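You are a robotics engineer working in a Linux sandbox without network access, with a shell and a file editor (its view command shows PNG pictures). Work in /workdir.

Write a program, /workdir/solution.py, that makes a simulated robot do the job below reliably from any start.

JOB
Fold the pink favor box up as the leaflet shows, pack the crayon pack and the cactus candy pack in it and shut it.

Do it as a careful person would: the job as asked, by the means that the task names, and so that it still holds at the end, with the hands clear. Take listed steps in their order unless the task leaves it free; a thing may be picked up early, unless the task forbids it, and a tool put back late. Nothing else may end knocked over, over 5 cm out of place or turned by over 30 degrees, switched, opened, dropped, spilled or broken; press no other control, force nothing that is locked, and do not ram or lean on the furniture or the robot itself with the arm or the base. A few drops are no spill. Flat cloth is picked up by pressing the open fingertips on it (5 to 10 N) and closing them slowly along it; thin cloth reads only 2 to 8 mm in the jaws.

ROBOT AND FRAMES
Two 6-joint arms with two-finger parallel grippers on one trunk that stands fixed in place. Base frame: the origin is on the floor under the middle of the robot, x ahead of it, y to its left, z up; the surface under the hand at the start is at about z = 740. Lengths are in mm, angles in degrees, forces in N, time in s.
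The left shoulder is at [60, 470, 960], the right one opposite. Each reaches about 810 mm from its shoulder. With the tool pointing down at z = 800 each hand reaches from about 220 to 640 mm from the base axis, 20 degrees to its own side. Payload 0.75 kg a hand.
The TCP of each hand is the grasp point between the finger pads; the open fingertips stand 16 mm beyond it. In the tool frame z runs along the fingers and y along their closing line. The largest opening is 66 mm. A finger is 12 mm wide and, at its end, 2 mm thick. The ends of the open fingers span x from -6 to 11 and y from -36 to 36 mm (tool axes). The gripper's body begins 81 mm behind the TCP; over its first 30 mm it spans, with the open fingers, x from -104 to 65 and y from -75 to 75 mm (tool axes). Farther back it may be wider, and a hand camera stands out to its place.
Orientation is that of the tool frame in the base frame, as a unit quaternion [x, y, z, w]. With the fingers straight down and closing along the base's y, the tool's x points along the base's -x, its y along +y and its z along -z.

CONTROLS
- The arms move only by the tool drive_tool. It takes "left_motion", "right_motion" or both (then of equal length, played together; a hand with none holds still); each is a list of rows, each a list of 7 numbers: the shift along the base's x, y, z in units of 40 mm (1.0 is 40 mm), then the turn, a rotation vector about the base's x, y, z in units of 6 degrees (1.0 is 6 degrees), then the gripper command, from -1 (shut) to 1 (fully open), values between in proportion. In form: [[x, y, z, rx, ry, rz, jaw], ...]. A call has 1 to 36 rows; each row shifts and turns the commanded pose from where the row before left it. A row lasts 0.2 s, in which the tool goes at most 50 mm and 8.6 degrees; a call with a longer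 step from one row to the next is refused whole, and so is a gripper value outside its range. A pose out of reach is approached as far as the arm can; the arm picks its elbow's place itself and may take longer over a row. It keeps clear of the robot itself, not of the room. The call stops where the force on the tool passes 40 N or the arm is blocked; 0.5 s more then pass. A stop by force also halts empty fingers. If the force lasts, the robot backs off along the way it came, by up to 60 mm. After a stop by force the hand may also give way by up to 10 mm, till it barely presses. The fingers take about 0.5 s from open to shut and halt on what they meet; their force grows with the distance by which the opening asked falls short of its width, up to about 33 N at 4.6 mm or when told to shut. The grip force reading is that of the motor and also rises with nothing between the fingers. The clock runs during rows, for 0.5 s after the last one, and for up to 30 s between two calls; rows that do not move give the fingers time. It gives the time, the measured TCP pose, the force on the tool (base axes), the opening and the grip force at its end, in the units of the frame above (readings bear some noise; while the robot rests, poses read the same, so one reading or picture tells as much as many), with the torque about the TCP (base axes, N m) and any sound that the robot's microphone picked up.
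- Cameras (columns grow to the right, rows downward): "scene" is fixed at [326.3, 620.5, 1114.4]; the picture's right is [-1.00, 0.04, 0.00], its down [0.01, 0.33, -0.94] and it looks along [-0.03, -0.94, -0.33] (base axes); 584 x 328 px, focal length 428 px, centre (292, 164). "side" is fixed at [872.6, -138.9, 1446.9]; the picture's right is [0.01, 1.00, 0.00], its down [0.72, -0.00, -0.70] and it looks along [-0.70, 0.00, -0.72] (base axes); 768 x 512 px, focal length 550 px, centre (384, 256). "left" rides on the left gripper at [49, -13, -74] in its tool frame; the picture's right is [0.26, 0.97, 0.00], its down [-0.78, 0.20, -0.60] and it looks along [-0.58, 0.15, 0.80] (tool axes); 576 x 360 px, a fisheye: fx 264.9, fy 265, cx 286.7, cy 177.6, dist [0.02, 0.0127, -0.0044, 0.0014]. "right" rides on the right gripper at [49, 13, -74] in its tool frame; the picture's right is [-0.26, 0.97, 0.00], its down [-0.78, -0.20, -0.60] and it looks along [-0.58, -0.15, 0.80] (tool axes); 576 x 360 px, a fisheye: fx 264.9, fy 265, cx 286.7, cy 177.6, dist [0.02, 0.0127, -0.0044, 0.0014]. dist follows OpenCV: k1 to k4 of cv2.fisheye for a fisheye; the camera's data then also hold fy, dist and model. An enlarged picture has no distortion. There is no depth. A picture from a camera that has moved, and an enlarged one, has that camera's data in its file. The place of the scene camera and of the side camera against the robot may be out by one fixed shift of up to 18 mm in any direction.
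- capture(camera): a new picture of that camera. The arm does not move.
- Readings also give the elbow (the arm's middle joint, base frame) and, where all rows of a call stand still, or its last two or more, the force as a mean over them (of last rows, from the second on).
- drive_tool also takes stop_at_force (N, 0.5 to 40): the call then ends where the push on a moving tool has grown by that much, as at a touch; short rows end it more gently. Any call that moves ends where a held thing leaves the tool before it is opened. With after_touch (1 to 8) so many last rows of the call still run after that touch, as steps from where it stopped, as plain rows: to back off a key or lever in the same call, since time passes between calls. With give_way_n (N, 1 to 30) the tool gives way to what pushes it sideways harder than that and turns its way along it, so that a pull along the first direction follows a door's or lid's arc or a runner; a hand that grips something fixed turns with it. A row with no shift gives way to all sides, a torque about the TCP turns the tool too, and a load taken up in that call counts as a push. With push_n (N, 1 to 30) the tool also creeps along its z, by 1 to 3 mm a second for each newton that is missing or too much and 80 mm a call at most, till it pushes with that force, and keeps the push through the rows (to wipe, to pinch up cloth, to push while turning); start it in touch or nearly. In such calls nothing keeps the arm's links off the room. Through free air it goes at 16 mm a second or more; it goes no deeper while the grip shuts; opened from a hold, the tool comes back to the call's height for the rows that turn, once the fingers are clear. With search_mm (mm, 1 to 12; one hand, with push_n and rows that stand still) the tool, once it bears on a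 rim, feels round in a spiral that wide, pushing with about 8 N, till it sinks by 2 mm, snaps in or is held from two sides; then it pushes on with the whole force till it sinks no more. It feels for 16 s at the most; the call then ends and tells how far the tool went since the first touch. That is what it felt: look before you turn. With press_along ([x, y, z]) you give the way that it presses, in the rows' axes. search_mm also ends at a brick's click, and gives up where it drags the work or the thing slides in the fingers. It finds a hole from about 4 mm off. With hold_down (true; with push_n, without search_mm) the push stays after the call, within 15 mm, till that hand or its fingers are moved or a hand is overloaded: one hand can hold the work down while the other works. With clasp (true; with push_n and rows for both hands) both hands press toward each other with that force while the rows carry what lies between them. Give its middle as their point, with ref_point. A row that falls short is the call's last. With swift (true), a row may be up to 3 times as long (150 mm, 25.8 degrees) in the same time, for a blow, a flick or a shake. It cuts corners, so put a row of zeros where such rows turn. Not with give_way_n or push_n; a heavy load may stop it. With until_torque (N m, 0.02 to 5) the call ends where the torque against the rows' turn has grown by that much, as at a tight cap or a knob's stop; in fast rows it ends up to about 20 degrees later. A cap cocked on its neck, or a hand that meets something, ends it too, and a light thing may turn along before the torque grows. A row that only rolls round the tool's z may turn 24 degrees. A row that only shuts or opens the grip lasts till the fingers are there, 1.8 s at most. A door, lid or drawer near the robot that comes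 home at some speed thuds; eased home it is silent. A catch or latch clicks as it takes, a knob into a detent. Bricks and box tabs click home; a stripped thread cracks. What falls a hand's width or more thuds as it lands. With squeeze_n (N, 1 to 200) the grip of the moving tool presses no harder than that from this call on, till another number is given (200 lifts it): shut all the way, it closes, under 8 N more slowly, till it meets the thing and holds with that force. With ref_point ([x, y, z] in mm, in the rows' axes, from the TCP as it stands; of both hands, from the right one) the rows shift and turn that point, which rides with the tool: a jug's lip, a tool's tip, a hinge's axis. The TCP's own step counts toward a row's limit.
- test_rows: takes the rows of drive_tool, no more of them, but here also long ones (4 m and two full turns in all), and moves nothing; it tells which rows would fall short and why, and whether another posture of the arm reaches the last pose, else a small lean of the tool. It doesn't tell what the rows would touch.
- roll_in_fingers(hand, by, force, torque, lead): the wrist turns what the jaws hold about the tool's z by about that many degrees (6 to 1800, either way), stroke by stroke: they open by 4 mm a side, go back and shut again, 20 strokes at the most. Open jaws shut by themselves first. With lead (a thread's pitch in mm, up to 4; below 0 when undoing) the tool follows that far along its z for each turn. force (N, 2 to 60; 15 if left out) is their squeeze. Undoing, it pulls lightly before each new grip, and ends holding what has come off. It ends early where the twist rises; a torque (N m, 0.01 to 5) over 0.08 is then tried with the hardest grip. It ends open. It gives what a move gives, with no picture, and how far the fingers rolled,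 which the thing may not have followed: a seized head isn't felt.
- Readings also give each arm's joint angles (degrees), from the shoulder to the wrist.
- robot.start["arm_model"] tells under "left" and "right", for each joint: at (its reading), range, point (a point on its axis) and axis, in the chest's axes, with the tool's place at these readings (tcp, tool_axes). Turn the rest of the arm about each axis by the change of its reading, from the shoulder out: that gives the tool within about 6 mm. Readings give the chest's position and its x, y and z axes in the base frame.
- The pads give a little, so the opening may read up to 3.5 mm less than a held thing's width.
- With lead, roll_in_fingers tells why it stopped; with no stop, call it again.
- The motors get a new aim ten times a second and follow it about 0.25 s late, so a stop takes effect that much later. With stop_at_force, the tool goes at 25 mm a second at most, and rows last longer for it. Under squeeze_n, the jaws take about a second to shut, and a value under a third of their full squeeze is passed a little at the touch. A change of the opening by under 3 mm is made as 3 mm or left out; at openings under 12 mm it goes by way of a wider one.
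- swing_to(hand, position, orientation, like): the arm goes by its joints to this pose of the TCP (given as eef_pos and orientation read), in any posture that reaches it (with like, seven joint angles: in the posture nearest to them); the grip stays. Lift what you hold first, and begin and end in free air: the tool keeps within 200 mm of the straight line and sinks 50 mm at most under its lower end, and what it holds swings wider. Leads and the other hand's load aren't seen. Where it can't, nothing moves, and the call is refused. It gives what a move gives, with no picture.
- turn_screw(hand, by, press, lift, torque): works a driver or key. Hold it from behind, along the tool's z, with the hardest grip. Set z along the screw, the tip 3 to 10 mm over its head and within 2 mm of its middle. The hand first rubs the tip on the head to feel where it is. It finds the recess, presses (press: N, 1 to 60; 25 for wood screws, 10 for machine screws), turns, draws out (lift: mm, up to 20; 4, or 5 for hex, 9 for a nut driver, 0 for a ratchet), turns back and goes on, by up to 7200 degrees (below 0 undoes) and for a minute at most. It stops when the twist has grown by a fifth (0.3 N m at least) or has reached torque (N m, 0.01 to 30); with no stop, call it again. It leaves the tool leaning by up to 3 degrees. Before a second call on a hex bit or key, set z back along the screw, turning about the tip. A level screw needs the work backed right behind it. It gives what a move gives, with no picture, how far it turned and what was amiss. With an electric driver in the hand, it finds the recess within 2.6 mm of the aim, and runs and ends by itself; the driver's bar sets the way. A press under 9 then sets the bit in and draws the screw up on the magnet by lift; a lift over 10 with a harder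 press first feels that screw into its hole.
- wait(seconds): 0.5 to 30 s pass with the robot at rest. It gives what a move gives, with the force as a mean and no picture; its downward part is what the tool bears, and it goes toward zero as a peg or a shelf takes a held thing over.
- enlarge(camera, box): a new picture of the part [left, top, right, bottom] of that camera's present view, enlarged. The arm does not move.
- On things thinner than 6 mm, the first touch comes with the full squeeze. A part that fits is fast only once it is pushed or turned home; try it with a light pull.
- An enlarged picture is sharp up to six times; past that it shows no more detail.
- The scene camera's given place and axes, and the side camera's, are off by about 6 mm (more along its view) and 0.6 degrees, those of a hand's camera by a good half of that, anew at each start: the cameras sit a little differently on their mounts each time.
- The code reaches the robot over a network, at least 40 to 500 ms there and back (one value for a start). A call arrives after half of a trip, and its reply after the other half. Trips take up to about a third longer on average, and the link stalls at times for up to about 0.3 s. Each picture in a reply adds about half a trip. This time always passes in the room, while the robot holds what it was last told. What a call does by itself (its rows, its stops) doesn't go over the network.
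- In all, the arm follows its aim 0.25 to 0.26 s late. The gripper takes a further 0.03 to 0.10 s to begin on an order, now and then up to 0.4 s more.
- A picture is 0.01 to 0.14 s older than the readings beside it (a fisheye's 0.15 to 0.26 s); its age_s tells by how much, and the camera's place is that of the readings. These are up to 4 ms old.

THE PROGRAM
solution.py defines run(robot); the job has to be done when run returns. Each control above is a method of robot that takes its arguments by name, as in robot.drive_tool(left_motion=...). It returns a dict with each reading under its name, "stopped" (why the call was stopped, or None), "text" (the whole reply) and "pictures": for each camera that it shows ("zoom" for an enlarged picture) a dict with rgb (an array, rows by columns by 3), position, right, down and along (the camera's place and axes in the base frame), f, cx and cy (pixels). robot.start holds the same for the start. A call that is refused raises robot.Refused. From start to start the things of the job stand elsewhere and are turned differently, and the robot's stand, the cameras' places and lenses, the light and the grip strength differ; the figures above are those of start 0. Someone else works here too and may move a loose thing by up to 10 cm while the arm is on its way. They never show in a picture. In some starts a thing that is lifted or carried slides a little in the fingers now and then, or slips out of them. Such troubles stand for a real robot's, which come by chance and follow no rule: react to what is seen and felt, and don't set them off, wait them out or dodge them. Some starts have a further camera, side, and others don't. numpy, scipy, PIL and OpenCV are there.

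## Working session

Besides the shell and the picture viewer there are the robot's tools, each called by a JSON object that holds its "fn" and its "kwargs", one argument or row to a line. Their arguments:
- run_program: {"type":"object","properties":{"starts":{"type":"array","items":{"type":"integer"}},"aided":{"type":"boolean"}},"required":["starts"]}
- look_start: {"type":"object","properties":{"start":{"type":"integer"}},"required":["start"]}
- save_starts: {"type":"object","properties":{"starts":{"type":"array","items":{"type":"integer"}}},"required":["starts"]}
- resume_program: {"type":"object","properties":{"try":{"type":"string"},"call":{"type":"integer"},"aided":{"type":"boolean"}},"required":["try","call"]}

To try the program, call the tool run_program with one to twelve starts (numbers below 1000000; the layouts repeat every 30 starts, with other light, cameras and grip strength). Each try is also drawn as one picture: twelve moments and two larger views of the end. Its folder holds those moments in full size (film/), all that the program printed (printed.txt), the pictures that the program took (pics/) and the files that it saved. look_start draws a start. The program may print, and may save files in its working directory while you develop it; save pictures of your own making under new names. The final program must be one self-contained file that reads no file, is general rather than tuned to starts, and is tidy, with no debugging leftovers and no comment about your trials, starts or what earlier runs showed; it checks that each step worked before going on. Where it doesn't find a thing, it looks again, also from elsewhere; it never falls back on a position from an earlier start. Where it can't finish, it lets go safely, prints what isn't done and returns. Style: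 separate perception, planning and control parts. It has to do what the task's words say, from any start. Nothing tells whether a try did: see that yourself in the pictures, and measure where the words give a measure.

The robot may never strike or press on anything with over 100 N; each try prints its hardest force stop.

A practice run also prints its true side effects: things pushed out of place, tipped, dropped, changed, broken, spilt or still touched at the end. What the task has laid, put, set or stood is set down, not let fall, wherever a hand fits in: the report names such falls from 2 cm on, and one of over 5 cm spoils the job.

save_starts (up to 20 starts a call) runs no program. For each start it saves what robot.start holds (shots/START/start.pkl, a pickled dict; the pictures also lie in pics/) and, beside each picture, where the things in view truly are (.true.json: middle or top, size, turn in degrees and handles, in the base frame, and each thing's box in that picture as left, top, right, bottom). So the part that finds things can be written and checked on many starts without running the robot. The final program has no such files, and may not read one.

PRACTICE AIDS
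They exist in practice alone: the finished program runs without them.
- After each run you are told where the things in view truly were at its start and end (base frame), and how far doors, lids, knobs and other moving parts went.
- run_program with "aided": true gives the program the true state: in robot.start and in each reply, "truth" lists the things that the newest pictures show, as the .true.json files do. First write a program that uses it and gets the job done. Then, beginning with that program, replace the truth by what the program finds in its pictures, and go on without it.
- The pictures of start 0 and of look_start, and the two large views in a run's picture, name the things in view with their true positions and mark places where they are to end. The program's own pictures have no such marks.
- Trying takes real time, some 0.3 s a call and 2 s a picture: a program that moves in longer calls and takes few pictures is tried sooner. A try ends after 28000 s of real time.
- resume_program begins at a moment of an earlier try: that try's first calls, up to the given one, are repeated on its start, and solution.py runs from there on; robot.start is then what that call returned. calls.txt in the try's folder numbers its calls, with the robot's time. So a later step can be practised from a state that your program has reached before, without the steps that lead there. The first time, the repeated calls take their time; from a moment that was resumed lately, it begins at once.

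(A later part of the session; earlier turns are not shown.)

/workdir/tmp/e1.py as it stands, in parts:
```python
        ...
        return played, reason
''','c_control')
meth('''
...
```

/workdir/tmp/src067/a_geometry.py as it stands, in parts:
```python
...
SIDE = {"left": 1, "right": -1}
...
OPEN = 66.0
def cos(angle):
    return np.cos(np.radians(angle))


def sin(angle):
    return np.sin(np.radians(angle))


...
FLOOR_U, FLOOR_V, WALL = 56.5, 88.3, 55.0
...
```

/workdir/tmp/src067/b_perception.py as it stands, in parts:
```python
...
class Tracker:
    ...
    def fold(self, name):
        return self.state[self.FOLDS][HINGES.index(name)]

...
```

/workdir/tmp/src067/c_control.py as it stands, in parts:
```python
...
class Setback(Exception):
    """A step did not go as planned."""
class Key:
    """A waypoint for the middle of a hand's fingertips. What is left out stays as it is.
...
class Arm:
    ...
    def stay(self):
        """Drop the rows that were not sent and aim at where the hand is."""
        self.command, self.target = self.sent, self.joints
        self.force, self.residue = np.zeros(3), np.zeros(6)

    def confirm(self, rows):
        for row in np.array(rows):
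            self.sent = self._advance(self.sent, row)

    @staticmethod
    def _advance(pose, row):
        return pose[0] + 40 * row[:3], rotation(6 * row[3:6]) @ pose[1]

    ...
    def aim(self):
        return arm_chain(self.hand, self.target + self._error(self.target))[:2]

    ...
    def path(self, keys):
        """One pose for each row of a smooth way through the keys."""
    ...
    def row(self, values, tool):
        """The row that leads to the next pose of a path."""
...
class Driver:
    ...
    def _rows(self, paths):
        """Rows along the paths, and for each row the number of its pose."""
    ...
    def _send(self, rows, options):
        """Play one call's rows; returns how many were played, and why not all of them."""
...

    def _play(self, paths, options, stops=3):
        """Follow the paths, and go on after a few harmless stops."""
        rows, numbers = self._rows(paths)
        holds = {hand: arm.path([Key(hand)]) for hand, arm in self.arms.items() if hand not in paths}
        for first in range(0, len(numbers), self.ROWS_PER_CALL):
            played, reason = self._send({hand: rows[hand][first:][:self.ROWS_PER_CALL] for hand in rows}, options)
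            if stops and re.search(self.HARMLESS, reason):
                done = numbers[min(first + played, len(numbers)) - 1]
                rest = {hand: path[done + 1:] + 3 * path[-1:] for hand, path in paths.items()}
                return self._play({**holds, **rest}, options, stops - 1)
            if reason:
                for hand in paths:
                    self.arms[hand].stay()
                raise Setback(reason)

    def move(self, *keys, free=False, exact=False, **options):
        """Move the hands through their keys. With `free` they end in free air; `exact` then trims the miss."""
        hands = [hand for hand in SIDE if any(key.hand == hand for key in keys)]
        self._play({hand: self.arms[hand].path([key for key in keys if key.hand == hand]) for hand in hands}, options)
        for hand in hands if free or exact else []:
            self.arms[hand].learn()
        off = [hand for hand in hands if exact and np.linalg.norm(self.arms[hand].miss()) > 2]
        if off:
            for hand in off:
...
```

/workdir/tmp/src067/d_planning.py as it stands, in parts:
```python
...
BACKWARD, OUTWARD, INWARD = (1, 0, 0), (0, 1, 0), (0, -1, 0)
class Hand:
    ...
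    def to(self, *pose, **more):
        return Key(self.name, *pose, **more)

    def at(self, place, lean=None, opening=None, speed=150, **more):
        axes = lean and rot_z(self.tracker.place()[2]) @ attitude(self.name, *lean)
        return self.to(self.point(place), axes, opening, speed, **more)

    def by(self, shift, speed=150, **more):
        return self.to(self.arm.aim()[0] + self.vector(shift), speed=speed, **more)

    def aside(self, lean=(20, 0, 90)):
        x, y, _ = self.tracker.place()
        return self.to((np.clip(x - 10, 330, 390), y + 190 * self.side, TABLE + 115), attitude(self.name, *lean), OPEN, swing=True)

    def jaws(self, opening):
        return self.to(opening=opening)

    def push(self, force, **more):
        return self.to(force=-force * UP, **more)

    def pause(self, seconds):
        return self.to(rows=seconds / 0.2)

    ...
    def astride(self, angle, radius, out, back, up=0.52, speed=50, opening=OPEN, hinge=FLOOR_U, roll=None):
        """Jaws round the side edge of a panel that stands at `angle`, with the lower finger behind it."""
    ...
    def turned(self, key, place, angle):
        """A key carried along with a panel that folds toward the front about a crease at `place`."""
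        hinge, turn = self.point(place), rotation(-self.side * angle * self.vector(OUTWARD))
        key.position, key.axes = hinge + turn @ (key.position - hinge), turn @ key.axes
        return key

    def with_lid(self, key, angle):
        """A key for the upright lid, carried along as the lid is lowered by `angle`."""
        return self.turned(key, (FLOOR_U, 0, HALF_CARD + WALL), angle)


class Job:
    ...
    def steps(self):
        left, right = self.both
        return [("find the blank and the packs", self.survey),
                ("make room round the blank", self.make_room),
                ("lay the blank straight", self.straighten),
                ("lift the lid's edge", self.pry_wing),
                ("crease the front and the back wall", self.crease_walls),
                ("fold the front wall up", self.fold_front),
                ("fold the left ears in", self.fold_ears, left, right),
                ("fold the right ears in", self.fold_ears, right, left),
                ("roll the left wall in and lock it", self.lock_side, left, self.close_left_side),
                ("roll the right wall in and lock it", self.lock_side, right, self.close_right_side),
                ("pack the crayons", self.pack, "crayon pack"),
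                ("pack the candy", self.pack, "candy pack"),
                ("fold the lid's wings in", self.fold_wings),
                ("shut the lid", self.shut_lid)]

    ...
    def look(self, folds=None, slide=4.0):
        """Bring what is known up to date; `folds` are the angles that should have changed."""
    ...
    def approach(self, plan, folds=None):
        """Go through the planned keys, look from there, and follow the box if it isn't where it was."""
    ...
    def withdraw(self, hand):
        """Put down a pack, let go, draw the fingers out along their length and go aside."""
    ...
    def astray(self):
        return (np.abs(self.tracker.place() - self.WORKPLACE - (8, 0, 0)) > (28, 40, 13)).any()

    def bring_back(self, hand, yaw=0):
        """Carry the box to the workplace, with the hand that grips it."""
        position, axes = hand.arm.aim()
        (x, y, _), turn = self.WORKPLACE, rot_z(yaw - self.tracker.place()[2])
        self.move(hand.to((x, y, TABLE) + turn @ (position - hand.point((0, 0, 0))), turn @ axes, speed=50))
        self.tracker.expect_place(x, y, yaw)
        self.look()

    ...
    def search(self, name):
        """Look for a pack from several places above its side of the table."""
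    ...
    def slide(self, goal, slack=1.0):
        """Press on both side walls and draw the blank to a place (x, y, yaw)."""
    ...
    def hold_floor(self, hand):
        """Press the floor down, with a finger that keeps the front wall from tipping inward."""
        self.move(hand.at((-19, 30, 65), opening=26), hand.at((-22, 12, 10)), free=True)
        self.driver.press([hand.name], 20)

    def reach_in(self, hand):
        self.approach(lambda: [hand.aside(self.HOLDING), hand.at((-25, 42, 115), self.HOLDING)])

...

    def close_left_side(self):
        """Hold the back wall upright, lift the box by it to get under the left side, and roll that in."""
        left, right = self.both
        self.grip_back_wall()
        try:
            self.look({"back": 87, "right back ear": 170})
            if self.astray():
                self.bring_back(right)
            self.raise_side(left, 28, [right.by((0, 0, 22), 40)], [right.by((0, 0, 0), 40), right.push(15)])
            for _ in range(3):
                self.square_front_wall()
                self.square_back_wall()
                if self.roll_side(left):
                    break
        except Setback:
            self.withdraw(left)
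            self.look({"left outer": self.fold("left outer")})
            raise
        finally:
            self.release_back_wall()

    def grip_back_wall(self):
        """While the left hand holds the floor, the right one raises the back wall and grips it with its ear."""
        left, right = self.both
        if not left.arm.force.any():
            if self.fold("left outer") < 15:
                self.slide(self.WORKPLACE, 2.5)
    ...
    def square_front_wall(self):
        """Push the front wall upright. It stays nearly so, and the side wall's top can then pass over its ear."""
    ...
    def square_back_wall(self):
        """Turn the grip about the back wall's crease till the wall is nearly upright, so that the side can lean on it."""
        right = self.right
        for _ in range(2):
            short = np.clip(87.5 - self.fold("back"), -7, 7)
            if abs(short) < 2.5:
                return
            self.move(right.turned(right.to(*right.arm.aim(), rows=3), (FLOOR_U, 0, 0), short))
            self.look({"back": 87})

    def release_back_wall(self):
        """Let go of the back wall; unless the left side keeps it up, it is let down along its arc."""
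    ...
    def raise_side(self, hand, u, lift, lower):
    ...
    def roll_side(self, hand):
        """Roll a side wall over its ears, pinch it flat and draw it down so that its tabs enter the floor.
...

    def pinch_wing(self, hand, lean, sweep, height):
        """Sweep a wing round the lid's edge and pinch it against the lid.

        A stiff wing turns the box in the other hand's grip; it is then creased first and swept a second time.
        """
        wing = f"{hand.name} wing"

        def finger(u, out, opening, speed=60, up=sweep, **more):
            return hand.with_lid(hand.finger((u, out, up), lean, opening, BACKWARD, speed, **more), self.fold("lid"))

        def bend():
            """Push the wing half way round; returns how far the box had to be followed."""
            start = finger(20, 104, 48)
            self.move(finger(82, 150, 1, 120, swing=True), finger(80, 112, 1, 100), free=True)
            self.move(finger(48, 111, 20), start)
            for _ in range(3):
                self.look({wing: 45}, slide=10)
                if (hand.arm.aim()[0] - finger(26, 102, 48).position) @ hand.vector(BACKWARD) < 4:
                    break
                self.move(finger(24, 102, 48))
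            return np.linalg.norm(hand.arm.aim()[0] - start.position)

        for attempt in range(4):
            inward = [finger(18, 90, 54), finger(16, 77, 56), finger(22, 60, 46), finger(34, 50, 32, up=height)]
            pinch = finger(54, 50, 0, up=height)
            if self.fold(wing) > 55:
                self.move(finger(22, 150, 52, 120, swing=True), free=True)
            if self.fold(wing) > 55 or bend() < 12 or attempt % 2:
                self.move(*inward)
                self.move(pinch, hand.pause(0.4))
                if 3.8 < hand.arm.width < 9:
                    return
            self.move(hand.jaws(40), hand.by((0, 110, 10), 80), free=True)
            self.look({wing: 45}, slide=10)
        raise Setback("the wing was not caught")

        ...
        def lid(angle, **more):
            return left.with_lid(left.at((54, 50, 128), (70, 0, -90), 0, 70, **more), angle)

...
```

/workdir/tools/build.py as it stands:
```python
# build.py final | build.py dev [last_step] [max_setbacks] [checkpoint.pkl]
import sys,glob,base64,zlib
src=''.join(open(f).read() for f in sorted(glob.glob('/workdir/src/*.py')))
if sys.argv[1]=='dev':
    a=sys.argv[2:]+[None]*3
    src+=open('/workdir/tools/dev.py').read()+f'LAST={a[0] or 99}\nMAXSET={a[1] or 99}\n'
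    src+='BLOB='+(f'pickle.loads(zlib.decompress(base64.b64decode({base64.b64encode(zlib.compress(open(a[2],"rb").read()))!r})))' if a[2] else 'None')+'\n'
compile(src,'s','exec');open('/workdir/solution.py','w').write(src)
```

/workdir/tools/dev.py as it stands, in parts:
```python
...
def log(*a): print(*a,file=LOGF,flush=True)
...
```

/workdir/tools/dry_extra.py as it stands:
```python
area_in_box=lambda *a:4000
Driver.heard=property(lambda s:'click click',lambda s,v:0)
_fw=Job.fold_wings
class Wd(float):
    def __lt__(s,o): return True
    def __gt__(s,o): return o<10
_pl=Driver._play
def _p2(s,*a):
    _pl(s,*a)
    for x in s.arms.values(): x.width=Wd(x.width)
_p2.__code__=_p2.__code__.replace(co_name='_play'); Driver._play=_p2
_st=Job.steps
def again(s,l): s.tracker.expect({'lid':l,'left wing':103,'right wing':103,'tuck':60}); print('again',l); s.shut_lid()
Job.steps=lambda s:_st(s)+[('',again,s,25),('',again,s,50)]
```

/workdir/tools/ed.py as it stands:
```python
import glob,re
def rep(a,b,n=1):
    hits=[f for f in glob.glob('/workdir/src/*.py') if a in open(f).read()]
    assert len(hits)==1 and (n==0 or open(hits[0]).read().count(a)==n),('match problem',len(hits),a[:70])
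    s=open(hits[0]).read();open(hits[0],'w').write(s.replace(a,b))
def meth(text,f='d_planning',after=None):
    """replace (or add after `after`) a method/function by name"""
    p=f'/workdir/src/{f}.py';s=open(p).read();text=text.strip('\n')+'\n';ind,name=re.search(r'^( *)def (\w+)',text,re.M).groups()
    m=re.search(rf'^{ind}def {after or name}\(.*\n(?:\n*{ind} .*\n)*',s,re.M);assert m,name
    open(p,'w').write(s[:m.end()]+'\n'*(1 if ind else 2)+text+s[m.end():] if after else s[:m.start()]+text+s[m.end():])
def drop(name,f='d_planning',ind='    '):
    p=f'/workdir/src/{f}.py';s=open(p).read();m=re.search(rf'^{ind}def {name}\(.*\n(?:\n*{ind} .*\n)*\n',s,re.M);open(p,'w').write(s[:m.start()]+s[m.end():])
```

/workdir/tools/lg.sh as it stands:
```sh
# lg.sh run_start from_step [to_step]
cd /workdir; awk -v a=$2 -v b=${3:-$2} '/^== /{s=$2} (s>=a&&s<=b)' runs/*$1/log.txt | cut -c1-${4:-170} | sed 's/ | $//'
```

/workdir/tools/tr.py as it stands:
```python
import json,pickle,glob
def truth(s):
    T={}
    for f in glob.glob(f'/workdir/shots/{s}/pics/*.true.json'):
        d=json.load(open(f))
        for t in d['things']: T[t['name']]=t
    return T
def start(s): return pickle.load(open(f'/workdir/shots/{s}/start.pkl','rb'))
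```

```bash
cd /workdir; cat > tools/wing.sh <<'EOF'
cd /workdir; for d in runs/$1_* ; do l=$(awk '/^== /{s=$2} (s==12)' $d/log.txt | grep -e 'bend+[49]' -e 'pinch_wing+\(29\|3[0-9]\)' -e SETB | sed -E 's/^#[0-9]* (pinch_wing|bend)//; s/ [-0-9]+,[-0-9]+,[-0-9]+ e[-0-9,]*//; s/ c(ra|ac)=[-0-9,]*//g; s/ w4[0-9]\.[0-9]*//; s/box=[-0-9]*,[-0-9]*,/y/; s/ \|//; s/ (L|lt|rt|F|B)=[-0-9]*//g' | tr '\n' ';' | cut -c1-${2:-520}); [ -n "$l" ] && echo "$(basename $d | cut -c10-): $l"; done
EOF
bash tools/wing.sh 067
```

```text
18: +4 r rw=37 y-4;+9 r rw=48;+29 r w5.8 rw=172 y0;+4 l lw=28 y5;+9 l lw=54;+32 l lw=26 y0;+4 l ;+29 l w2.1 lw=8 y1;+32 l lw=17 y-1;+4 l lw=23;+29 l w1.8 lw=7 y1;+32 l lw=16 y-1;+4 l lw=54;+29 l w2.3 lw=7 y1;+32 l lw=17;  SETBACK the wing was not caught;+29 r w5.8 rw=172;+4 l lw=51 y3;+29 l w4.8 lw=172 y3;
34: +4 r rw=41 y0;+9 r rw=48;+29 r w5.8 rw=172;+4 l lw=39 y7;+9 l lw=53;+29 l w5.4 lw=172 y3;
35: +4 r rw=44 y-2;+29 r w5.5 rw=172 y1;+4 l lw=32 y5;+9 l lw=50;+32 l lw=22 y1;+4 l ;+29 l w1.9 lw=7 y2;+32 l lw=16 y0;+4 l lw=53;+29 l w2.2 lw=7 y2;+32 l lw=16 y0;+4 l lw=22;+29 l w2.2 lw=8;+32 l lw=16;  SETBACK the wing was not caught;+29 r w5.5 rw=172;+4 l lw=50 y4;+29 l w5.2 lw=172 y4;
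36: +4 r rw=39 y-3;+9 r rw=44 y-4;+29 r w5.5 rw=172;+4 l lw=34 y6;+9 l lw=54;+32 l lw=25 y1;+4 l lw=57;+29 l w2.2 lw=9;+32 l lw=20;+4 l lw=57;+29 l w6.5 lw=172 y1;
37: +4 r rw=42 y-1;+9 r rw=49;+29 r w5.6 rw=172;+4 l lw=34 y7;+9 l lw=56;+32 l lw=26 y2;+4 l lw=58;+29 l w1.8 lw=7;+32 l lw=17;+4 l lw=57;+29 l w2.2 lw=7 y3;+32 l lw=17 y1;+4 l lw=58;+29 l w2.0 lw=7 y3;+32 l lw=18 y1;  SETBACK the wing was not caught;+29 r w5.6 rw=172;+4 l lw=56;+29 l w5.4 lw=172 y5;
38: +4 r rw=41 y-6;+29 r w5.8 rw=172;+4 l lw=30 y3;+9 l lw=48 y4;+32 l lw=23 y-3;+4 l lw=49;+29 l w2.0 lw=7 y-2;+32 l lw=16;+4 l lw=54;+29 l w5.2 lw=172 y-2;
39: +4 r rw=39 y-1;+9 r rw=46 y-2;+29 r w5.9 rw=172;+4 l lw=33 y8;+9 l lw=45 y10;+9 l lw=54;+32 l lw=25 y3;+4 l ;+29 l w2.0 lw=8;+32 l lw=17;+4 l lw=53;+29 l w2.3 lw=8;+32 l lw=18;+4 l lw=54;+29 l w5.5 lw=172 y3;
42: +4 r rw=37 y0;+9 r rw=49;+29 r w5.5 rw=172;+4 l lw=30 y10;+9 l lw=50 y12;+32 l lw=24 y5;+4 l ;+29 l w2.2 lw=7 y6;+32 l lw=16 y5;+4 l lw=52 y6;+29 l w5.2 lw=172 y6;
43: +4 r rw=36 y-3;+9 r rw=46;+29 r w5.3 rw=172;+4 l lw=28 y5;+9 l lw=39 y8;+9 l lw=52;+32 l lw=25 y1;+4 l lw=53;+29 l w6.1 lw=172 y2;
45: +4 r rw=42 y5;+29 r w5.7 rw=172;+4 l lw=30 y14;+9 l lw=52 y16;+32 l lw=25 y8;+4 l lw=57;+29 l w2.2 lw=7;+32 l lw=17;+4 l lw=56;+29 l w2.2 lw=7;+32 l lw=17;+4 l lw=56 y9;+29 l w2.2 lw=7;+32 l lw=16 y8;  SETBACK the wing was not caught;+29 r w5.7 rw=172;+4 l lw=55 y11;+29 l w5.4 lw=172 y12;
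46: +4 r rw=40 y0;+9 r rw=48;+29 r w5.3 rw=172;+4 l lw=32 y9;+9 l lw=51 y11;+9 l lw=28 y4;+32 l ;+4 l lw=60;+29 l w2.0 lw=7;+32 l lw=18;+4 l lw=58;+29 l w1.9 lw=7 y4;+32 l lw=18 y3;+4 l lw=58;+29 l w5.4 lw=172 y5;
```

```bash
cd /workdir; bash tools/lg.sh 067_start37 12 12 200 | sed -E 's/ c(ra|ac)=[-0-9,]*//g' | sed -n '4,34p' | cut -c1-140; ls runs/067_start37/pics | sed -n '215,250p' | tr '\n' ' '; cat tools/show.py | head -40
```

```text
#324 fold_wings+5 l 55,171,121 e-1,1,1 r 42,184,124 e2,-1,0
#325 fold_wings+11 l 56,50,116 e0,2,0 w1.8 r 80,169,120 e0,-1,0 |
#326 bend+3 r 82,112,115 e0,0,0 | box=387,-5,2
#327 bend+4 r 48,108,115 e2,4,-1 w46.4 | rw=42 box=382,-4,-1
  LOOK330 810/0.98 d 3,3,0 11,-3,0 box -4,0,0 rw=46~12(42)
#331 bend+9 r 52,105,116 e2,3,-1 w46.4 | rw=49
  LOOK334 851/0.98 d 0,0,0 0,0,0 box -4,0,0 rw=46~6(49)
#335 pinch_wing+28 r 60,49,115 e0,2,-1 | rw=144 box=388,-5,2
#336 pinch_wing+29 r 64,46,115 e-1,0,-1 w5.6 | rw=172
#337 fold_wings+16 l 59,155,115 e-1,-1,-1 | L=-2 box=388,-3,1
  LOOK340 1167/0.99 d 0,-3,0 -6,3,-1 box -6,-1,0 rw=172~3(172)
#341 bend+3 l 81,115,120 e-2,3,-1 |
#342 bend+4 l 51,108,121 e5,4,-2 w46.3 | lw=34 box=380,-8,7
  LOOK345 965/0.98 d 19,-3,0 3,2,0 box -5,0,0 lw=34~8(34)
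#346 bend+9 l 53,105,120 e3,3,-2 w46.4 | lw=56
  LOOK349 1057/0.99 d 0,1,0 -1,0,0 box -6,0,0 lw=54~7(58)
#350 pinch_wing+32 l 49,211,132 e-1,-1,0 | lw=26 box=386,-3,2
  LOOK353 1065/0.97 d -26,-2,0 -1,0,0 box -5,0,0 lw=37~11(26)
#354 bend+3 l 82,115,120 e-1,3,-2
#355 bend+4 l 49,107,122 e3,3,-1 w46.4 | lw=58
  LOOK358 1072/0.98 d 1,0,0 0,0,0 box -5,0,0 lw=51~7(58)
#359 pinch_wing+28 l 52,51,129 e-1,2,0 | lw=28
#360 pinch_wing+29 l 58,52,128 e1,2,0 w1.8 | lw=7
#361 pinch_wing+32 l 57,160,138 e0,0,0 | lw=17
  LOOK364 1166/0.98 d -3,0,0 0,0,0 box -6,0,1 lw=16~1(17)
#365 bend+3 l 80,114,119 e-2,2,-2 | box=387,-1,1
#366 bend+4 l 48,107,122 e3,3,-1 | lw=57
  LOOK369 1108/0.98 d 2,-1,0 0,1,0 box -5,0,0 lw=52~7(57)
#370 pinch_wing+28 l 53,51,128 e-1,1,0 | lw=27
#371 pinch_wing+29 l 59,51,128 e1,2,0 w2.2 | lw=7 box=385,-2,3
#372 pinch_wing+32 l 56,159,138 e-2,0,0 | lw=17 box=387,-1,1
290_right.json 290_right.png 291_zoom.json 291_zoom.png 301_left.json 301_left.png 302_right.json 302_right.png 303_zoom.json 303_zoom.png 312_left.json 312_left.png 313_right.json 313_right.png 314_zoom.json 314_zoom.png 316_left.json 316_left.png 317_right.json 317_right.png 318_zoom.json 318_zoom.png 322_left.json 322_left.png 323_right.json 323_right.png 324_zoom.json 324_zoom.png 327_left.json 327_left.png 329_left.json 329_left.png 332_left.json 332_left.png 333_right.json 333_right.png def overlay(tk,p,size=None):
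    im=np.array(p.data['rgb'],np.uint8).copy();eye,ax,_=tk.camera(p)
    P,_,_=tk.blank.silhouette(tk.frames(tk.state),eye);d=(P-eye)@ax
    for pts,col in ((p.pixels(p.edge_rays) if len(p.edge_rays) else [],(255,0,0)),(p.pixels(d[d[:,2]>1]),(255,255,0))):
        for u,v in pts:
            if 0<=u<im.shape[1]-1 and 0<=v<im.shape[0]-1: im[int(round(v)),int(round(u))]=col
    return cv2.resize(im,size,interpolation=cv2.INTER_AREA) if size else im
def sheet(ims,n,f='/workdir/tmp/m.png'):
    h=max(i.shape[0] for i in ims);w=max(i.shape[1] for i in ims);ims=[np.pad(i,((0,h-i.shape[0]),(0,w-i.shape[1]),(0,0))) for i in ims]
    ims+=[ims[0]*0]*(-len(ims)%n);cv2.imwrite(f,np.vstack([np.hstack(ims[i:i+n]) for i in range(0,len(ims),n)])[...,::-1])
np.set_printoptions(precision=1,suppress=True,linewidth=200)
```

```bash
cd /workdir; cat tools/st.py | head -30; python3 tools/st.py 067 | head -50; grep -h "stopped" runs/067_start47/log.txt | head -2; for d in runs/067_*; do echo "$(basename $d | cut -c10-): $(grep -e 'fold_front+24' -e 'square_fron' -e 'roll_side+28' -e 'roll_side+29' $d/log.txt | sed -E 's/^#[0-9]* //; s/ [lr] [-0-9]+,[-0-9]+,[-0-9]+ e[-0-9,]*//; s/ (box|lfe|rfe|lbe|rbe|li|ri|B)=[-0-9,]*//g; s/ \|//; s/roll_side//; s/square_fron/sq/; s/fold_front//; s/ F-?[0-9]+,[-0-9,]*//' | tr '\n' ';' | cut -c1-200)"; done
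```

```text
# st.py run... : per-move statistics of force, miss and box motion
import sys,glob,re,collections,numpy as np
S=collections.defaultdict(lambda:dict(F=[],e=[],b=[]))
for n in sys.argv[1:]:
  for f in glob.glob(f'/workdir/runs/{n}_*/log.txt'):
    box=None;bad=False
    for l in open(f):
        if l.startswith('== '): st=l.split()[1]
        if 'SETBACK' in l and int(st)>3 and 'pack' not in l: break
        m=re.search(r'box=([-\d,]+)',l);d=0
        if m:
            b=np.array(eval(m[1]));d=0 if box is None else max(np.abs((b-box)*(1,1,2)));box=b
        if l[0]=='#':
            k=st+' '+l.split()[1];S[k]['b'].append(d)
            S[k]['F'].append(max([np.linalg.norm(eval(x)) for x in re.findall(r' F(-?\d+,[-\d,]+)',l)] or [0]))
            S[k]['e'].append(max([np.linalg.norm(eval(x)) for x in re.findall(r' e(-?\d+,[-\d,]+)',l)] or [0]))
for q,lim in (('F',29),('e',15),('b',13)):
    print(q,'; '.join(f"{k}: {np.median(v[q]):.0f}/{','.join('%.0f'%x for x in sorted(v[q])[-2:])}" for k,v in S.items() if max(v[q])>lim and not(q=='b' and 'slide' in k)))
F 3 pry_wing+12: 28/32,33; 4 crease_wall+8: 26/29,30; 5 fold_front+22: 23/30,33
e 3 pry_wing+13: 16/23,23; 4 crease_wall+6: 3/16,21; 5 fold_front+18: 11/15,15; 8 square_back+7: 17/15,19
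b 4 crease_wall+10: 18/19,20; 4 crease_wall+12: 17/18,19; 12 bend+4: 2/14,16; 12 bend+9: 0/6,14; 12 pinch_wing+32: 4/14,16; 13 bring_back+4: 18/24,26; 13 shut_lid+16: 11/17,17
  !! {'stopped': 'stopped in row 7 (left hand): the force on the tool passed its limit at 40 N (the readings are from after the stop); the commanded pose i
  SETBACK stopped in row 7 (left hand): the force on the tool passed its limit at 40 N (the readings
18: +24 F=86;sq+8 F=87 lo=43;sq+9 ;+28 w9.4 lt=80;+29 ;+28 w9.7 F=88 rt=80;+29 ;
34: +24 F=86;sq+8 F=86 lo=43;sq+9 ;+28 w9.7 lt=81;+29 ;+28 w9.7 rt=81;+29 ;
35: +24 F=87;sq+8 F=87 lo=43;sq+9 ;+28 w9.6 lt=80;+29 ;+28 w9.6 rt=80;+29 ;
36: +24 F=87;sq+8 F=88 lo=43;sq+9 ;+28 w9.8 lt=80;+29 ;+28 w9.6 rt=80;+29 ;
37: +24 F=84;sq+8 F=84 lo=44;sq+9 ;+28 w9.5 F=88 lt=80;+29 ;+28 w9.7 rt=80;+29 ;
38: +24 F=89;sq+8 F=89 lo=44;sq+9 ;+28 w9.9 lt=81;+29 ;+28 w9.9 rt=80;+29 ;
39: +24 F=87;sq+8 F=88 lo=43;sq+9 ;+28 w9.8 lt=80;+29 ;+28 w9.4 rt=80;+29 ;
42: +24 F=85;sq+8 F=85 lo=44;sq+9 ;+28 w9.8 F=88 lt=81;+29 ;+28 w9.6 rt=80;+29 ;
43: +24 F=87;sq+8 F=88 lo=43;sq+9 ;+28 w9.5 lt=80;+29;+28 w9.5 rt=80;+29 ;
45: +24 F=85;sq+8 F=85 lo=43;sq+9 ;+28 w9.7 F=87;+29;+28 w9.7 rt=80;+29 ;
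46: +24 F=89;sq+8 F=89 lo=44;sq+9 ;+28 w9.4 lt=80;+29 ;+28 w9.5 rt=80;+29 ;
47: +24 F=84;
```

```bash
cd /workdir; grep -h -B1 -A2 "crease_wall+6" runs/067_*/log.txt | grep -B1 -A2 -E "e-?[0-9]+,-?[0-9]+,-?[12][0-9]|e-?[12][0-9]|e-?[0-9]+,-?[12][0-9]" | cut -c1-140 | head -12; grep -h -B3 -A2 "square_back" runs/067_*/log.txt | cut -c1-140 | head -16; grep -n "def grip_back_wall" -A18 src/d_planning.py
```

```text
  LOOK84 1369/0.98 d 3,-1,1 -1,0,0 box 0,-2,0 | 
#86 crease_wall+6 l -75,-16,26 e-6,14,-14 r 172,121,54 e0,0,1 | 
#88 crease_wall+7 l -66,-40,17 e3,-10,5 r 172,113,32 e1,-1,0 | box=322,-10,4
#89 crease_wall+8 l -66,-39,5 e3,-9,1 | 
--
--
  LOOK81 1463/0.99 d 2,-2,3 -1,0,1 box -4,2,1 | 
#83 crease_wall+6 l -72,-24,25 e-3,5,-15 F10,-18,-5 r 172,121,53 e0,0,1 | 
#85 crease_wall+7 l -70,-33,18 e-1,-3,6 r 172,114,32 e0,0,0 | 
#86 crease_wall+8 l -69,-32,5 e0,-2,1 F1,-3,20 | 
#205 reach_in+1 l -25,42,114 e0,0,-1 | 
#206 square_fron+8 l -52,17,45 e0,2,-1 | F=88 lo=43
#207 square_fron+9 l -17,192,115 e-4,2,0 | 
#208 square_back+7 r 54,64,21 e-4,8,-17 w6.5 | B=87 box=368,-8,-3
  LOOK211 621/0.95 d -5,0,1 1,-2,0 box 0,4,1 B=88~1(87) rbe=160~4(172) | 
#212 roll_side+17 l -1,213,50 e-2,3,-1 | 
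--
#214 reach_in+1 l -25,41,114 e0,-1,-1 | 
#215 square_fron+8 l -53,17,44 e-1,2,-2 | F=85 lo=43
#216 square_fron+9 l -8,191,113 e-2,1,-2 | 
#217 square_back+7 r 56,64,25 e-3,6,-13 w6.2 | B=89
  LOOK220 783/0.98 d -4,1,0 1,-2,0 box 6,-7,-2 B=89~1(90) rbe=169~15(172) | 
#221 roll_side+17 l 0,216,49 e-1,6,-2 | lo=45 box=358,-5,1
497:    def grip_back_wall(self):
498-        """While the left hand holds the floor, the right one raises the back wall and grips it with its ear."""
499-        left, right = self.both
500-        if not left.arm.force.any():
501-            if self.fold("left outer") < 15:
502-                self.slide(self.WORKPLACE, 2.5)
503-            self.move(right.aside(), free=True)
504-            self.reach_in(left)
505-            self.hold_floor(left)
506-        self.approach(lambda: [right.astride(60, 90, 170, 0.4, 0.5, 150), right.astride(24, 68, 160, 0.4, 0.45, 120)])
507-        self.move(right.astride(24, 68, 70, 0.4, 0.45, 80), right.astride(60, 52, 70, 0.45, 0.42),
508-                  right.astride(98, 36, 70, 0.45, 0.42))
509-        grip = right.astride(92, 36, 58, 0, 0.42, opening=6, roll=90)
510-        self.move(right.astride(98, 36, 66, 0.3, 0.42, opening=40), right.astride(98, 36, 58, 0, 0.42, opening=30),
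511-                  grip, right.jaws(0), right.pause(0.4), left.push(12))
512-        self.move(left.push(0), left.at((-25, 40, 115)), left.at((-25, 170, 115)), left.aside(), free=True)
513-
514-    def square_front_wall(self):
515-        """Push the front wall upright. It stays nearly so, and the side wall's top can then pass over its ear."""
```

```bash
cd /workdir; cat > tmp/e69.py <<'EOF'
import sys; sys.path.insert(0,'tools')
from ed import *
meth('''
    def pinch_wing(self, hand, lean, sweep, height):
        """Sweep a wing round the lid's edge and pinch it against the lid.

        The box turns along in the other hand's grip, so each part of the arc is aimed anew.
        """
        wing = f"{hand.name} wing"

        def finger(u, out, opening, speed=60, up=sweep, **more):
            return hand.with_lid(hand.finger((u, out, up), lean, opening, BACKWARD, speed, **more), self.fold("lid"))

        for _ in range(3):
            closing, pinch = finger(36, 50, 30, up=height), finger(54, 50, 0, up=height)
            if self.fold(wing) > 55:
                self.move(finger(23, 150, 46, 120, swing=True), free=True)
            else:
                self.move(finger(82, 150, 1, 120, swing=True), finger(80, 109, 1, 100), free=True)
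                self.move(finger(50, 108, 20))
                for angle, opening in ((35, 30), (48, 40), (62, 46), (80, 46)):
                    self.move(finger(FLOOR_U - 33 * sin(angle), 75 + 33 * cos(angle), opening))
                    self.look({wing: angle}, slide=10)
            self.move(finger(23, 72, 46), finger(27, 59, 40), closing)
            self.move(pinch, hand.pause(0.4))
            if 3.8 < hand.arm.width < 9:
                return
            self.move(hand.jaws(40), hand.by((0, 110, 10), 80), free=True)
            self.look({wing: 45}, slide=10)
        raise Setback("the wing was not caught")
''')
meth('''
    def close_left_side(self):
        """Hold the back wall upright, lift the box by it to get under the left side, and roll that in."""
        left, right = self.both
        if not left.arm.force.any():
            if self.fold("left outer") < 15:
                self.slide(self.WORKPLACE, 2.5)
            self.move(right.aside(), free=True)
            self.reach_in(left)
            self.hold_floor(left)
        self.approach(lambda: [right.astride(60, 90, 170, 0.4, 0.5, 150), right.astride(24, 68, 160, 0.4, 0.45, 120)])
        try:
            self.grip_back_wall()
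            self.raise_side(left, 28, [right.by((0, 0, 22), 40)], [right.by((0, 0, 0), 40), right.push(15)])
            for _ in range(3):
                self.square_front_wall()
                self.square_back_wall()
                if self.roll_side(left):
                    break
        except Setback:
            self.withdraw(left)
            self.look({"left outer": self.fold("left outer"), "back": 87, "right back ear": 170})
            raise
        finally:
            self.release_back_wall()
''')
meth('''
    def grip_back_wall(self):
        """While the left hand holds the floor, the right one raises the back wall and grips it with its ear."""
        left, right = self.both
        self.move(right.astride(24, 68, 70, 0.4, 0.45, 80), right.astride(60, 52, 70, 0.45, 0.42),
                  right.astride(96, 36, 70, 0.45, 0.42))
        self.move(right.astride(94, 36, 66, 0.3, 0.42, opening=40), right.astride(92, 36, 58, 0, 0.42, opening=30),
                  right.astride(91, 36, 58, 0, 0.42, opening=6, roll=90), right.jaws(0), right.pause(0.4), left.push(12))
        self.move(left.push(0), left.at((-25, 40, 115)), left.at((-25, 170, 115)), left.aside(), free=True)
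        self.look({"back": 87, "right back ear": 170})
        if self.fold("back") < 72 or right.arm.width < 1:
            raise Setback("the back wall is not in the fingers")
        if self.astray():
            self.bring_back(right)
''')
rep('''            self.move(right.turned(right.to(*right.arm.aim(), rows=3), (FLOOR_U, 0, 0), short))
''','''            self.move(right.push(6), right.turned(right.to(*right.arm.aim(), rows=3), (FLOOR_U, 0, 0), short), right.push(15))
''')
meth('''
    def _play(self, paths, options, stops=3):
        """Follow the paths. After a few harmless stops they are taken up again; so is an overloaded push, more lightly."""
        rows, numbers = self._rows(paths)
        holds = {hand: arm.path([Key(hand)]) for hand, arm in self.arms.items() if hand not in paths}
        for first in range(0, len(numbers), self.ROWS_PER_CALL):
            played, reason = self._send({hand: rows[hand][first:][:self.ROWS_PER_CALL] for hand in rows}, options)
            if not reason:
                continue
            done = numbers[min(first + played, len(numbers)) - 1]
            rest = {**holds, **{hand: path[done:] or path[-1:] for hand, path in paths.items()}}
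            overloaded = [hand for hand in SIDE if f"({hand} hand): the force" in reason and rest[hand][0][0][4:].any()]
            for hand in paths:
                self.arms[hand].stay()
            if not stops or not (overloaded or re.search(self.HARMLESS, reason)):
                raise Setback(reason)
            for hand in overloaded:
                rest[hand] = [(np.r_[values[:4], 0.7 * values[4:]], tool) for values, tool in rest[hand]]
            self._play({hand: self.arms[hand].path([Key(hand, values[:3], tool, speed=60, force=values[4:])])
                        for hand, ((values, tool), *_) in rest.items()}, options, stops - 1)
            self._play(rest, options, stops - 1)
            return
''','c_control')
EOF
python3 tmp/e69.py; grep -n "opening" src/c_control.py
```

```text
18:    def __init__(self, hand, position=None, axes=None, opening=None, speed=150, force=None, rows=None, swing=False):
19:        self.hand, self.position, self.axes, self.opening, self.force = hand, position, axes, opening, force
31:        self.opening, self.pressing = OPEN, False
98:        times, values, tools = [0.0], [np.r_[position, self.opening, self.force]], [tool]
101:            for part, value in ((slice(0, 3), key.position), (3, key.opening), (slice(4, 7), key.force)):
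129:        self.target, self.opening, self.force = joints - self._error(nearly), values[3], values[4:]
137:        row = np.r_[shift, turn, np.clip(2 * self.opening / OPEN - 1, -1, 1)]
243:            position[2] = TABLE + height + abs(tool[2, 1]) * arm.opening / 2 + 5 * abs(tool[2, 0])
```

```bash
cd /workdir; cat > tmp/e70.py <<'EOF'
import sys; sys.path.insert(0,'tools')
from ed import *
meth('''
    def _play(self, paths, options, stops=3):
        """Follow the paths, and take them up again after a few stops that do no harm."""
        rows, numbers = self._rows(paths)
        holds = {hand: arm.path([Key(hand)]) for hand, arm in self.arms.items() if hand not in paths}
        for first in range(0, len(numbers), self.ROWS_PER_CALL):
            played, reason = self._send({hand: rows[hand][first:][:self.ROWS_PER_CALL] for hand in rows}, options)
            if reason:
                for hand in paths:
                    self.arms[hand].stay()
                if not stops:
                    raise Setback(reason)
                done = numbers[min(first + played, len(numbers)) - 1]
                rest = {**holds, **{hand: path[done + 1:] + 3 * path[-1:] for hand, path in paths.items()}}
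                if not re.search(self.HARMLESS, reason):
                    self._play(self._ease(rest, reason), options, stops - 1)
                self._play(rest, options, stops - 1)
                return

    def _ease(self, paths, reason):
        """Lighten the push of an overloaded hand, and return gentle ways back to the paths."""
        pushing = [hand for hand in SIDE if f"({hand} hand): the force" in reason and paths[hand][0][0][4:].any()]
        if not pushing:
            raise Setback(reason)
        for hand in pushing:
            paths[hand] = [(np.r_[values[:4], 0.7 * values[4:]], tool) for values, tool in paths[hand]]
        return {hand: self.arms[hand].path([Key(hand, values[:3], tool, speed=60), Key(hand, force=values[4:])])
                for hand, ((values, tool), *_) in paths.items()}
''','c_control')
rep('''        self.opening, self.pressing = OPEN, False
''','''        self.sent_opening, self.pressing = OPEN, False
''')
rep('''        self.command, self.target = self.sent, self.joints
''','''        self.command, self.opening, self.target = self.sent, self.sent_opening, self.joints
''')
rep('''            self.sent = self._advance(self.sent, row)
''','''            self.sent, self.sent_opening = self._advance(self.sent, row), (row[6] + 1) * OPEN / 2
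''')
EOF
python3 tmp/e70.py; python3 tools/build.py dev 30 4; timeout 500 python3 tools/dry2.py 8 13 3 2>&1 | tail -30 | cut -c1-170; grep -h "held thing" runs/06*/log.txt | head -2 | cut -c1-200
```

```text
start 3
  grip_back_wall+3 r.rail/right wing=-1
  grip_back_wall+5 r.rail/right wing=-1
  hold_floor+2 l.rail/left wing=6 l.rail/lid=6
  hold_floor+3 l.rail/lid=6
  release_back_wall+10 l.rail/lid=6
Traceback (most recent call last):
  File "/workdir/tools/dry2.py", line 54, in <module>
    f(*a);clear=c0;PK.update(job.packs)
    ~^^^^
  File "sol", line 1342, in lock_side
  File "sol", line 1368, in close_left_side
  File "sol", line 1392, in grip_back_wall
Setback: the back wall is not in the fingers
  !! {'stopped': 'stopped in row 7 (right hand): the held thing left the tool; the commanded pose is now the measured one'}
  !! {'stopped': 'stopped in row 6 (left hand): the held thing left the tool; the commanded pose is now the measured one'}
```

```bash
cd /workdir; grep -n "width" tools/dry2.py | cut -c1-260
```

```text
34:            a=s.arms[h];q=a.target;a.row(*P[min(i,len(P)-1)]);a.joints=a.target;a.width=max(a.opening,6)
```

```bash
cd /workdir; sed -n '26,60p' tools/dry2.py | cut -c1-240
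```

```text
        T=cKDTree(P)
        for m,Q in H['right'].items(): out[f'l.{n}|r.{m}']=T.query(Q[::2],distance_upper_bound=40)[0].min()-6
    return out
ROWS=[0]
def play(s,paths,options):
    W={};n=max(map(len,paths.values()));ROWS[0]+=n+4
    for i in range(n):
        for h,P in paths.items():
            a=s.arms[h];q=a.target;a.row(*P[min(i,len(P)-1)]);a.joints=a.target;a.width=max(a.opening,6)
            if np.abs(q-a.target).max()>25: W[h[0]+'.jump']=-np.abs(q-a.target).max()
        if i%2==0 and i<n-2 or i==n-1:
            for k,d in clear(job).items(): W[k]=min(W.get(k,99),d)
    bad=' '.join(f'{k}={d:.0f}' for k,d in sorted(W.items(),key=lambda x:x[1])[:5] if d<(14 if "plate" in k else 7))
    if bad: print(' ',where(),bad)
Driver._play=play; Driver.picture=lambda s,h,*a:type('P',(),dict(camera=h)); Arm.learn=lambda s:0
Job.look=lambda s,folds=None,**k:s.tracker.expect(folds or {}) or [type("P",(),dict(camera="x"))]
Job.check_grip=lambda *a:0
Tracker.sight_fingers=Tracker.find_blank=lambda *a:True
Tracker.update=lambda *a,**k:(2000,1)
exec(open('/workdir/tools/dry_extra.py').read())
for st in map(int,sys.argv[3:]):
    T=truth(st);job=Job(type('R',(),dict(start=start(st))));b=T['pink favor box'];job.tracker.state[[0,1,5]]=*b['centre'][:2],b['yaw']+90
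    find_stand=lambda *a:STAND[st][::3];PK={n:(np.array(T[m]['centre'][:2]),T[m]['yaw']) for n,m in zip(PACKS,('crayon pack','cactus candy pack'))}
    Job.spot=lambda s,n,*a:s.packs.update({n:PK[n]}) or True
    print('start',st);ROWS[0]=0
    for i,(w,f,*a) in enumerate(job.steps()[:int(sys.argv[2])+1]):
        c0=clear
        if i<int(sys.argv[1]): clear=lambda j:{}
        f(*a);clear=c0;PK.update(job.packs)
    print('  t',ROWS[0]//5)
```

```bash
cd /workdir; cat tools/dry_extra.py | cut -c1-260
```

```text
area_in_box=lambda *a:4000
Driver.heard=property(lambda s:'click click',lambda s,v:0)
_fw=Job.fold_wings
class Wd(float):
    def __lt__(s,o): return True
    def __gt__(s,o): return o<10
_pl=Driver._play
def _p2(s,*a):
    _pl(s,*a)
    for x in s.arms.values(): x.width=Wd(x.width)
_p2.__code__=_p2.__code__.replace(co_name='_play'); Driver._play=_p2
_st=Job.steps
def again(s,l): s.tracker.expect({'lid':l,'left wing':103,'right wing':103,'tuck':60}); print('again',l); s.shut_lid()
Job.steps=lambda s:_st(s)+[('',again,s,25),('',again,s,50)]
```

```bash
cd /workdir; sed -i 's/def __lt__(s,o): return True/def __lt__(s,o): return o>2/' tools/dry_extra.py; timeout 500 python3 tools/dry2.py 12 13 3 2>&1 | tail -12 | cut -c1-170
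```

```text
start 3
  shut_lid+16 r.rail/tuck=-1 r.wrist/tuck=-0
  shut_lid+17 r.rail/tuck=-1 r.wrist/tuck=-1 r.eye/tuck=0
  shut_lid+18 r.eye/tuck=-1 r.wrist/tuck=-1 r.rail/tuck=-1
  t 570
```

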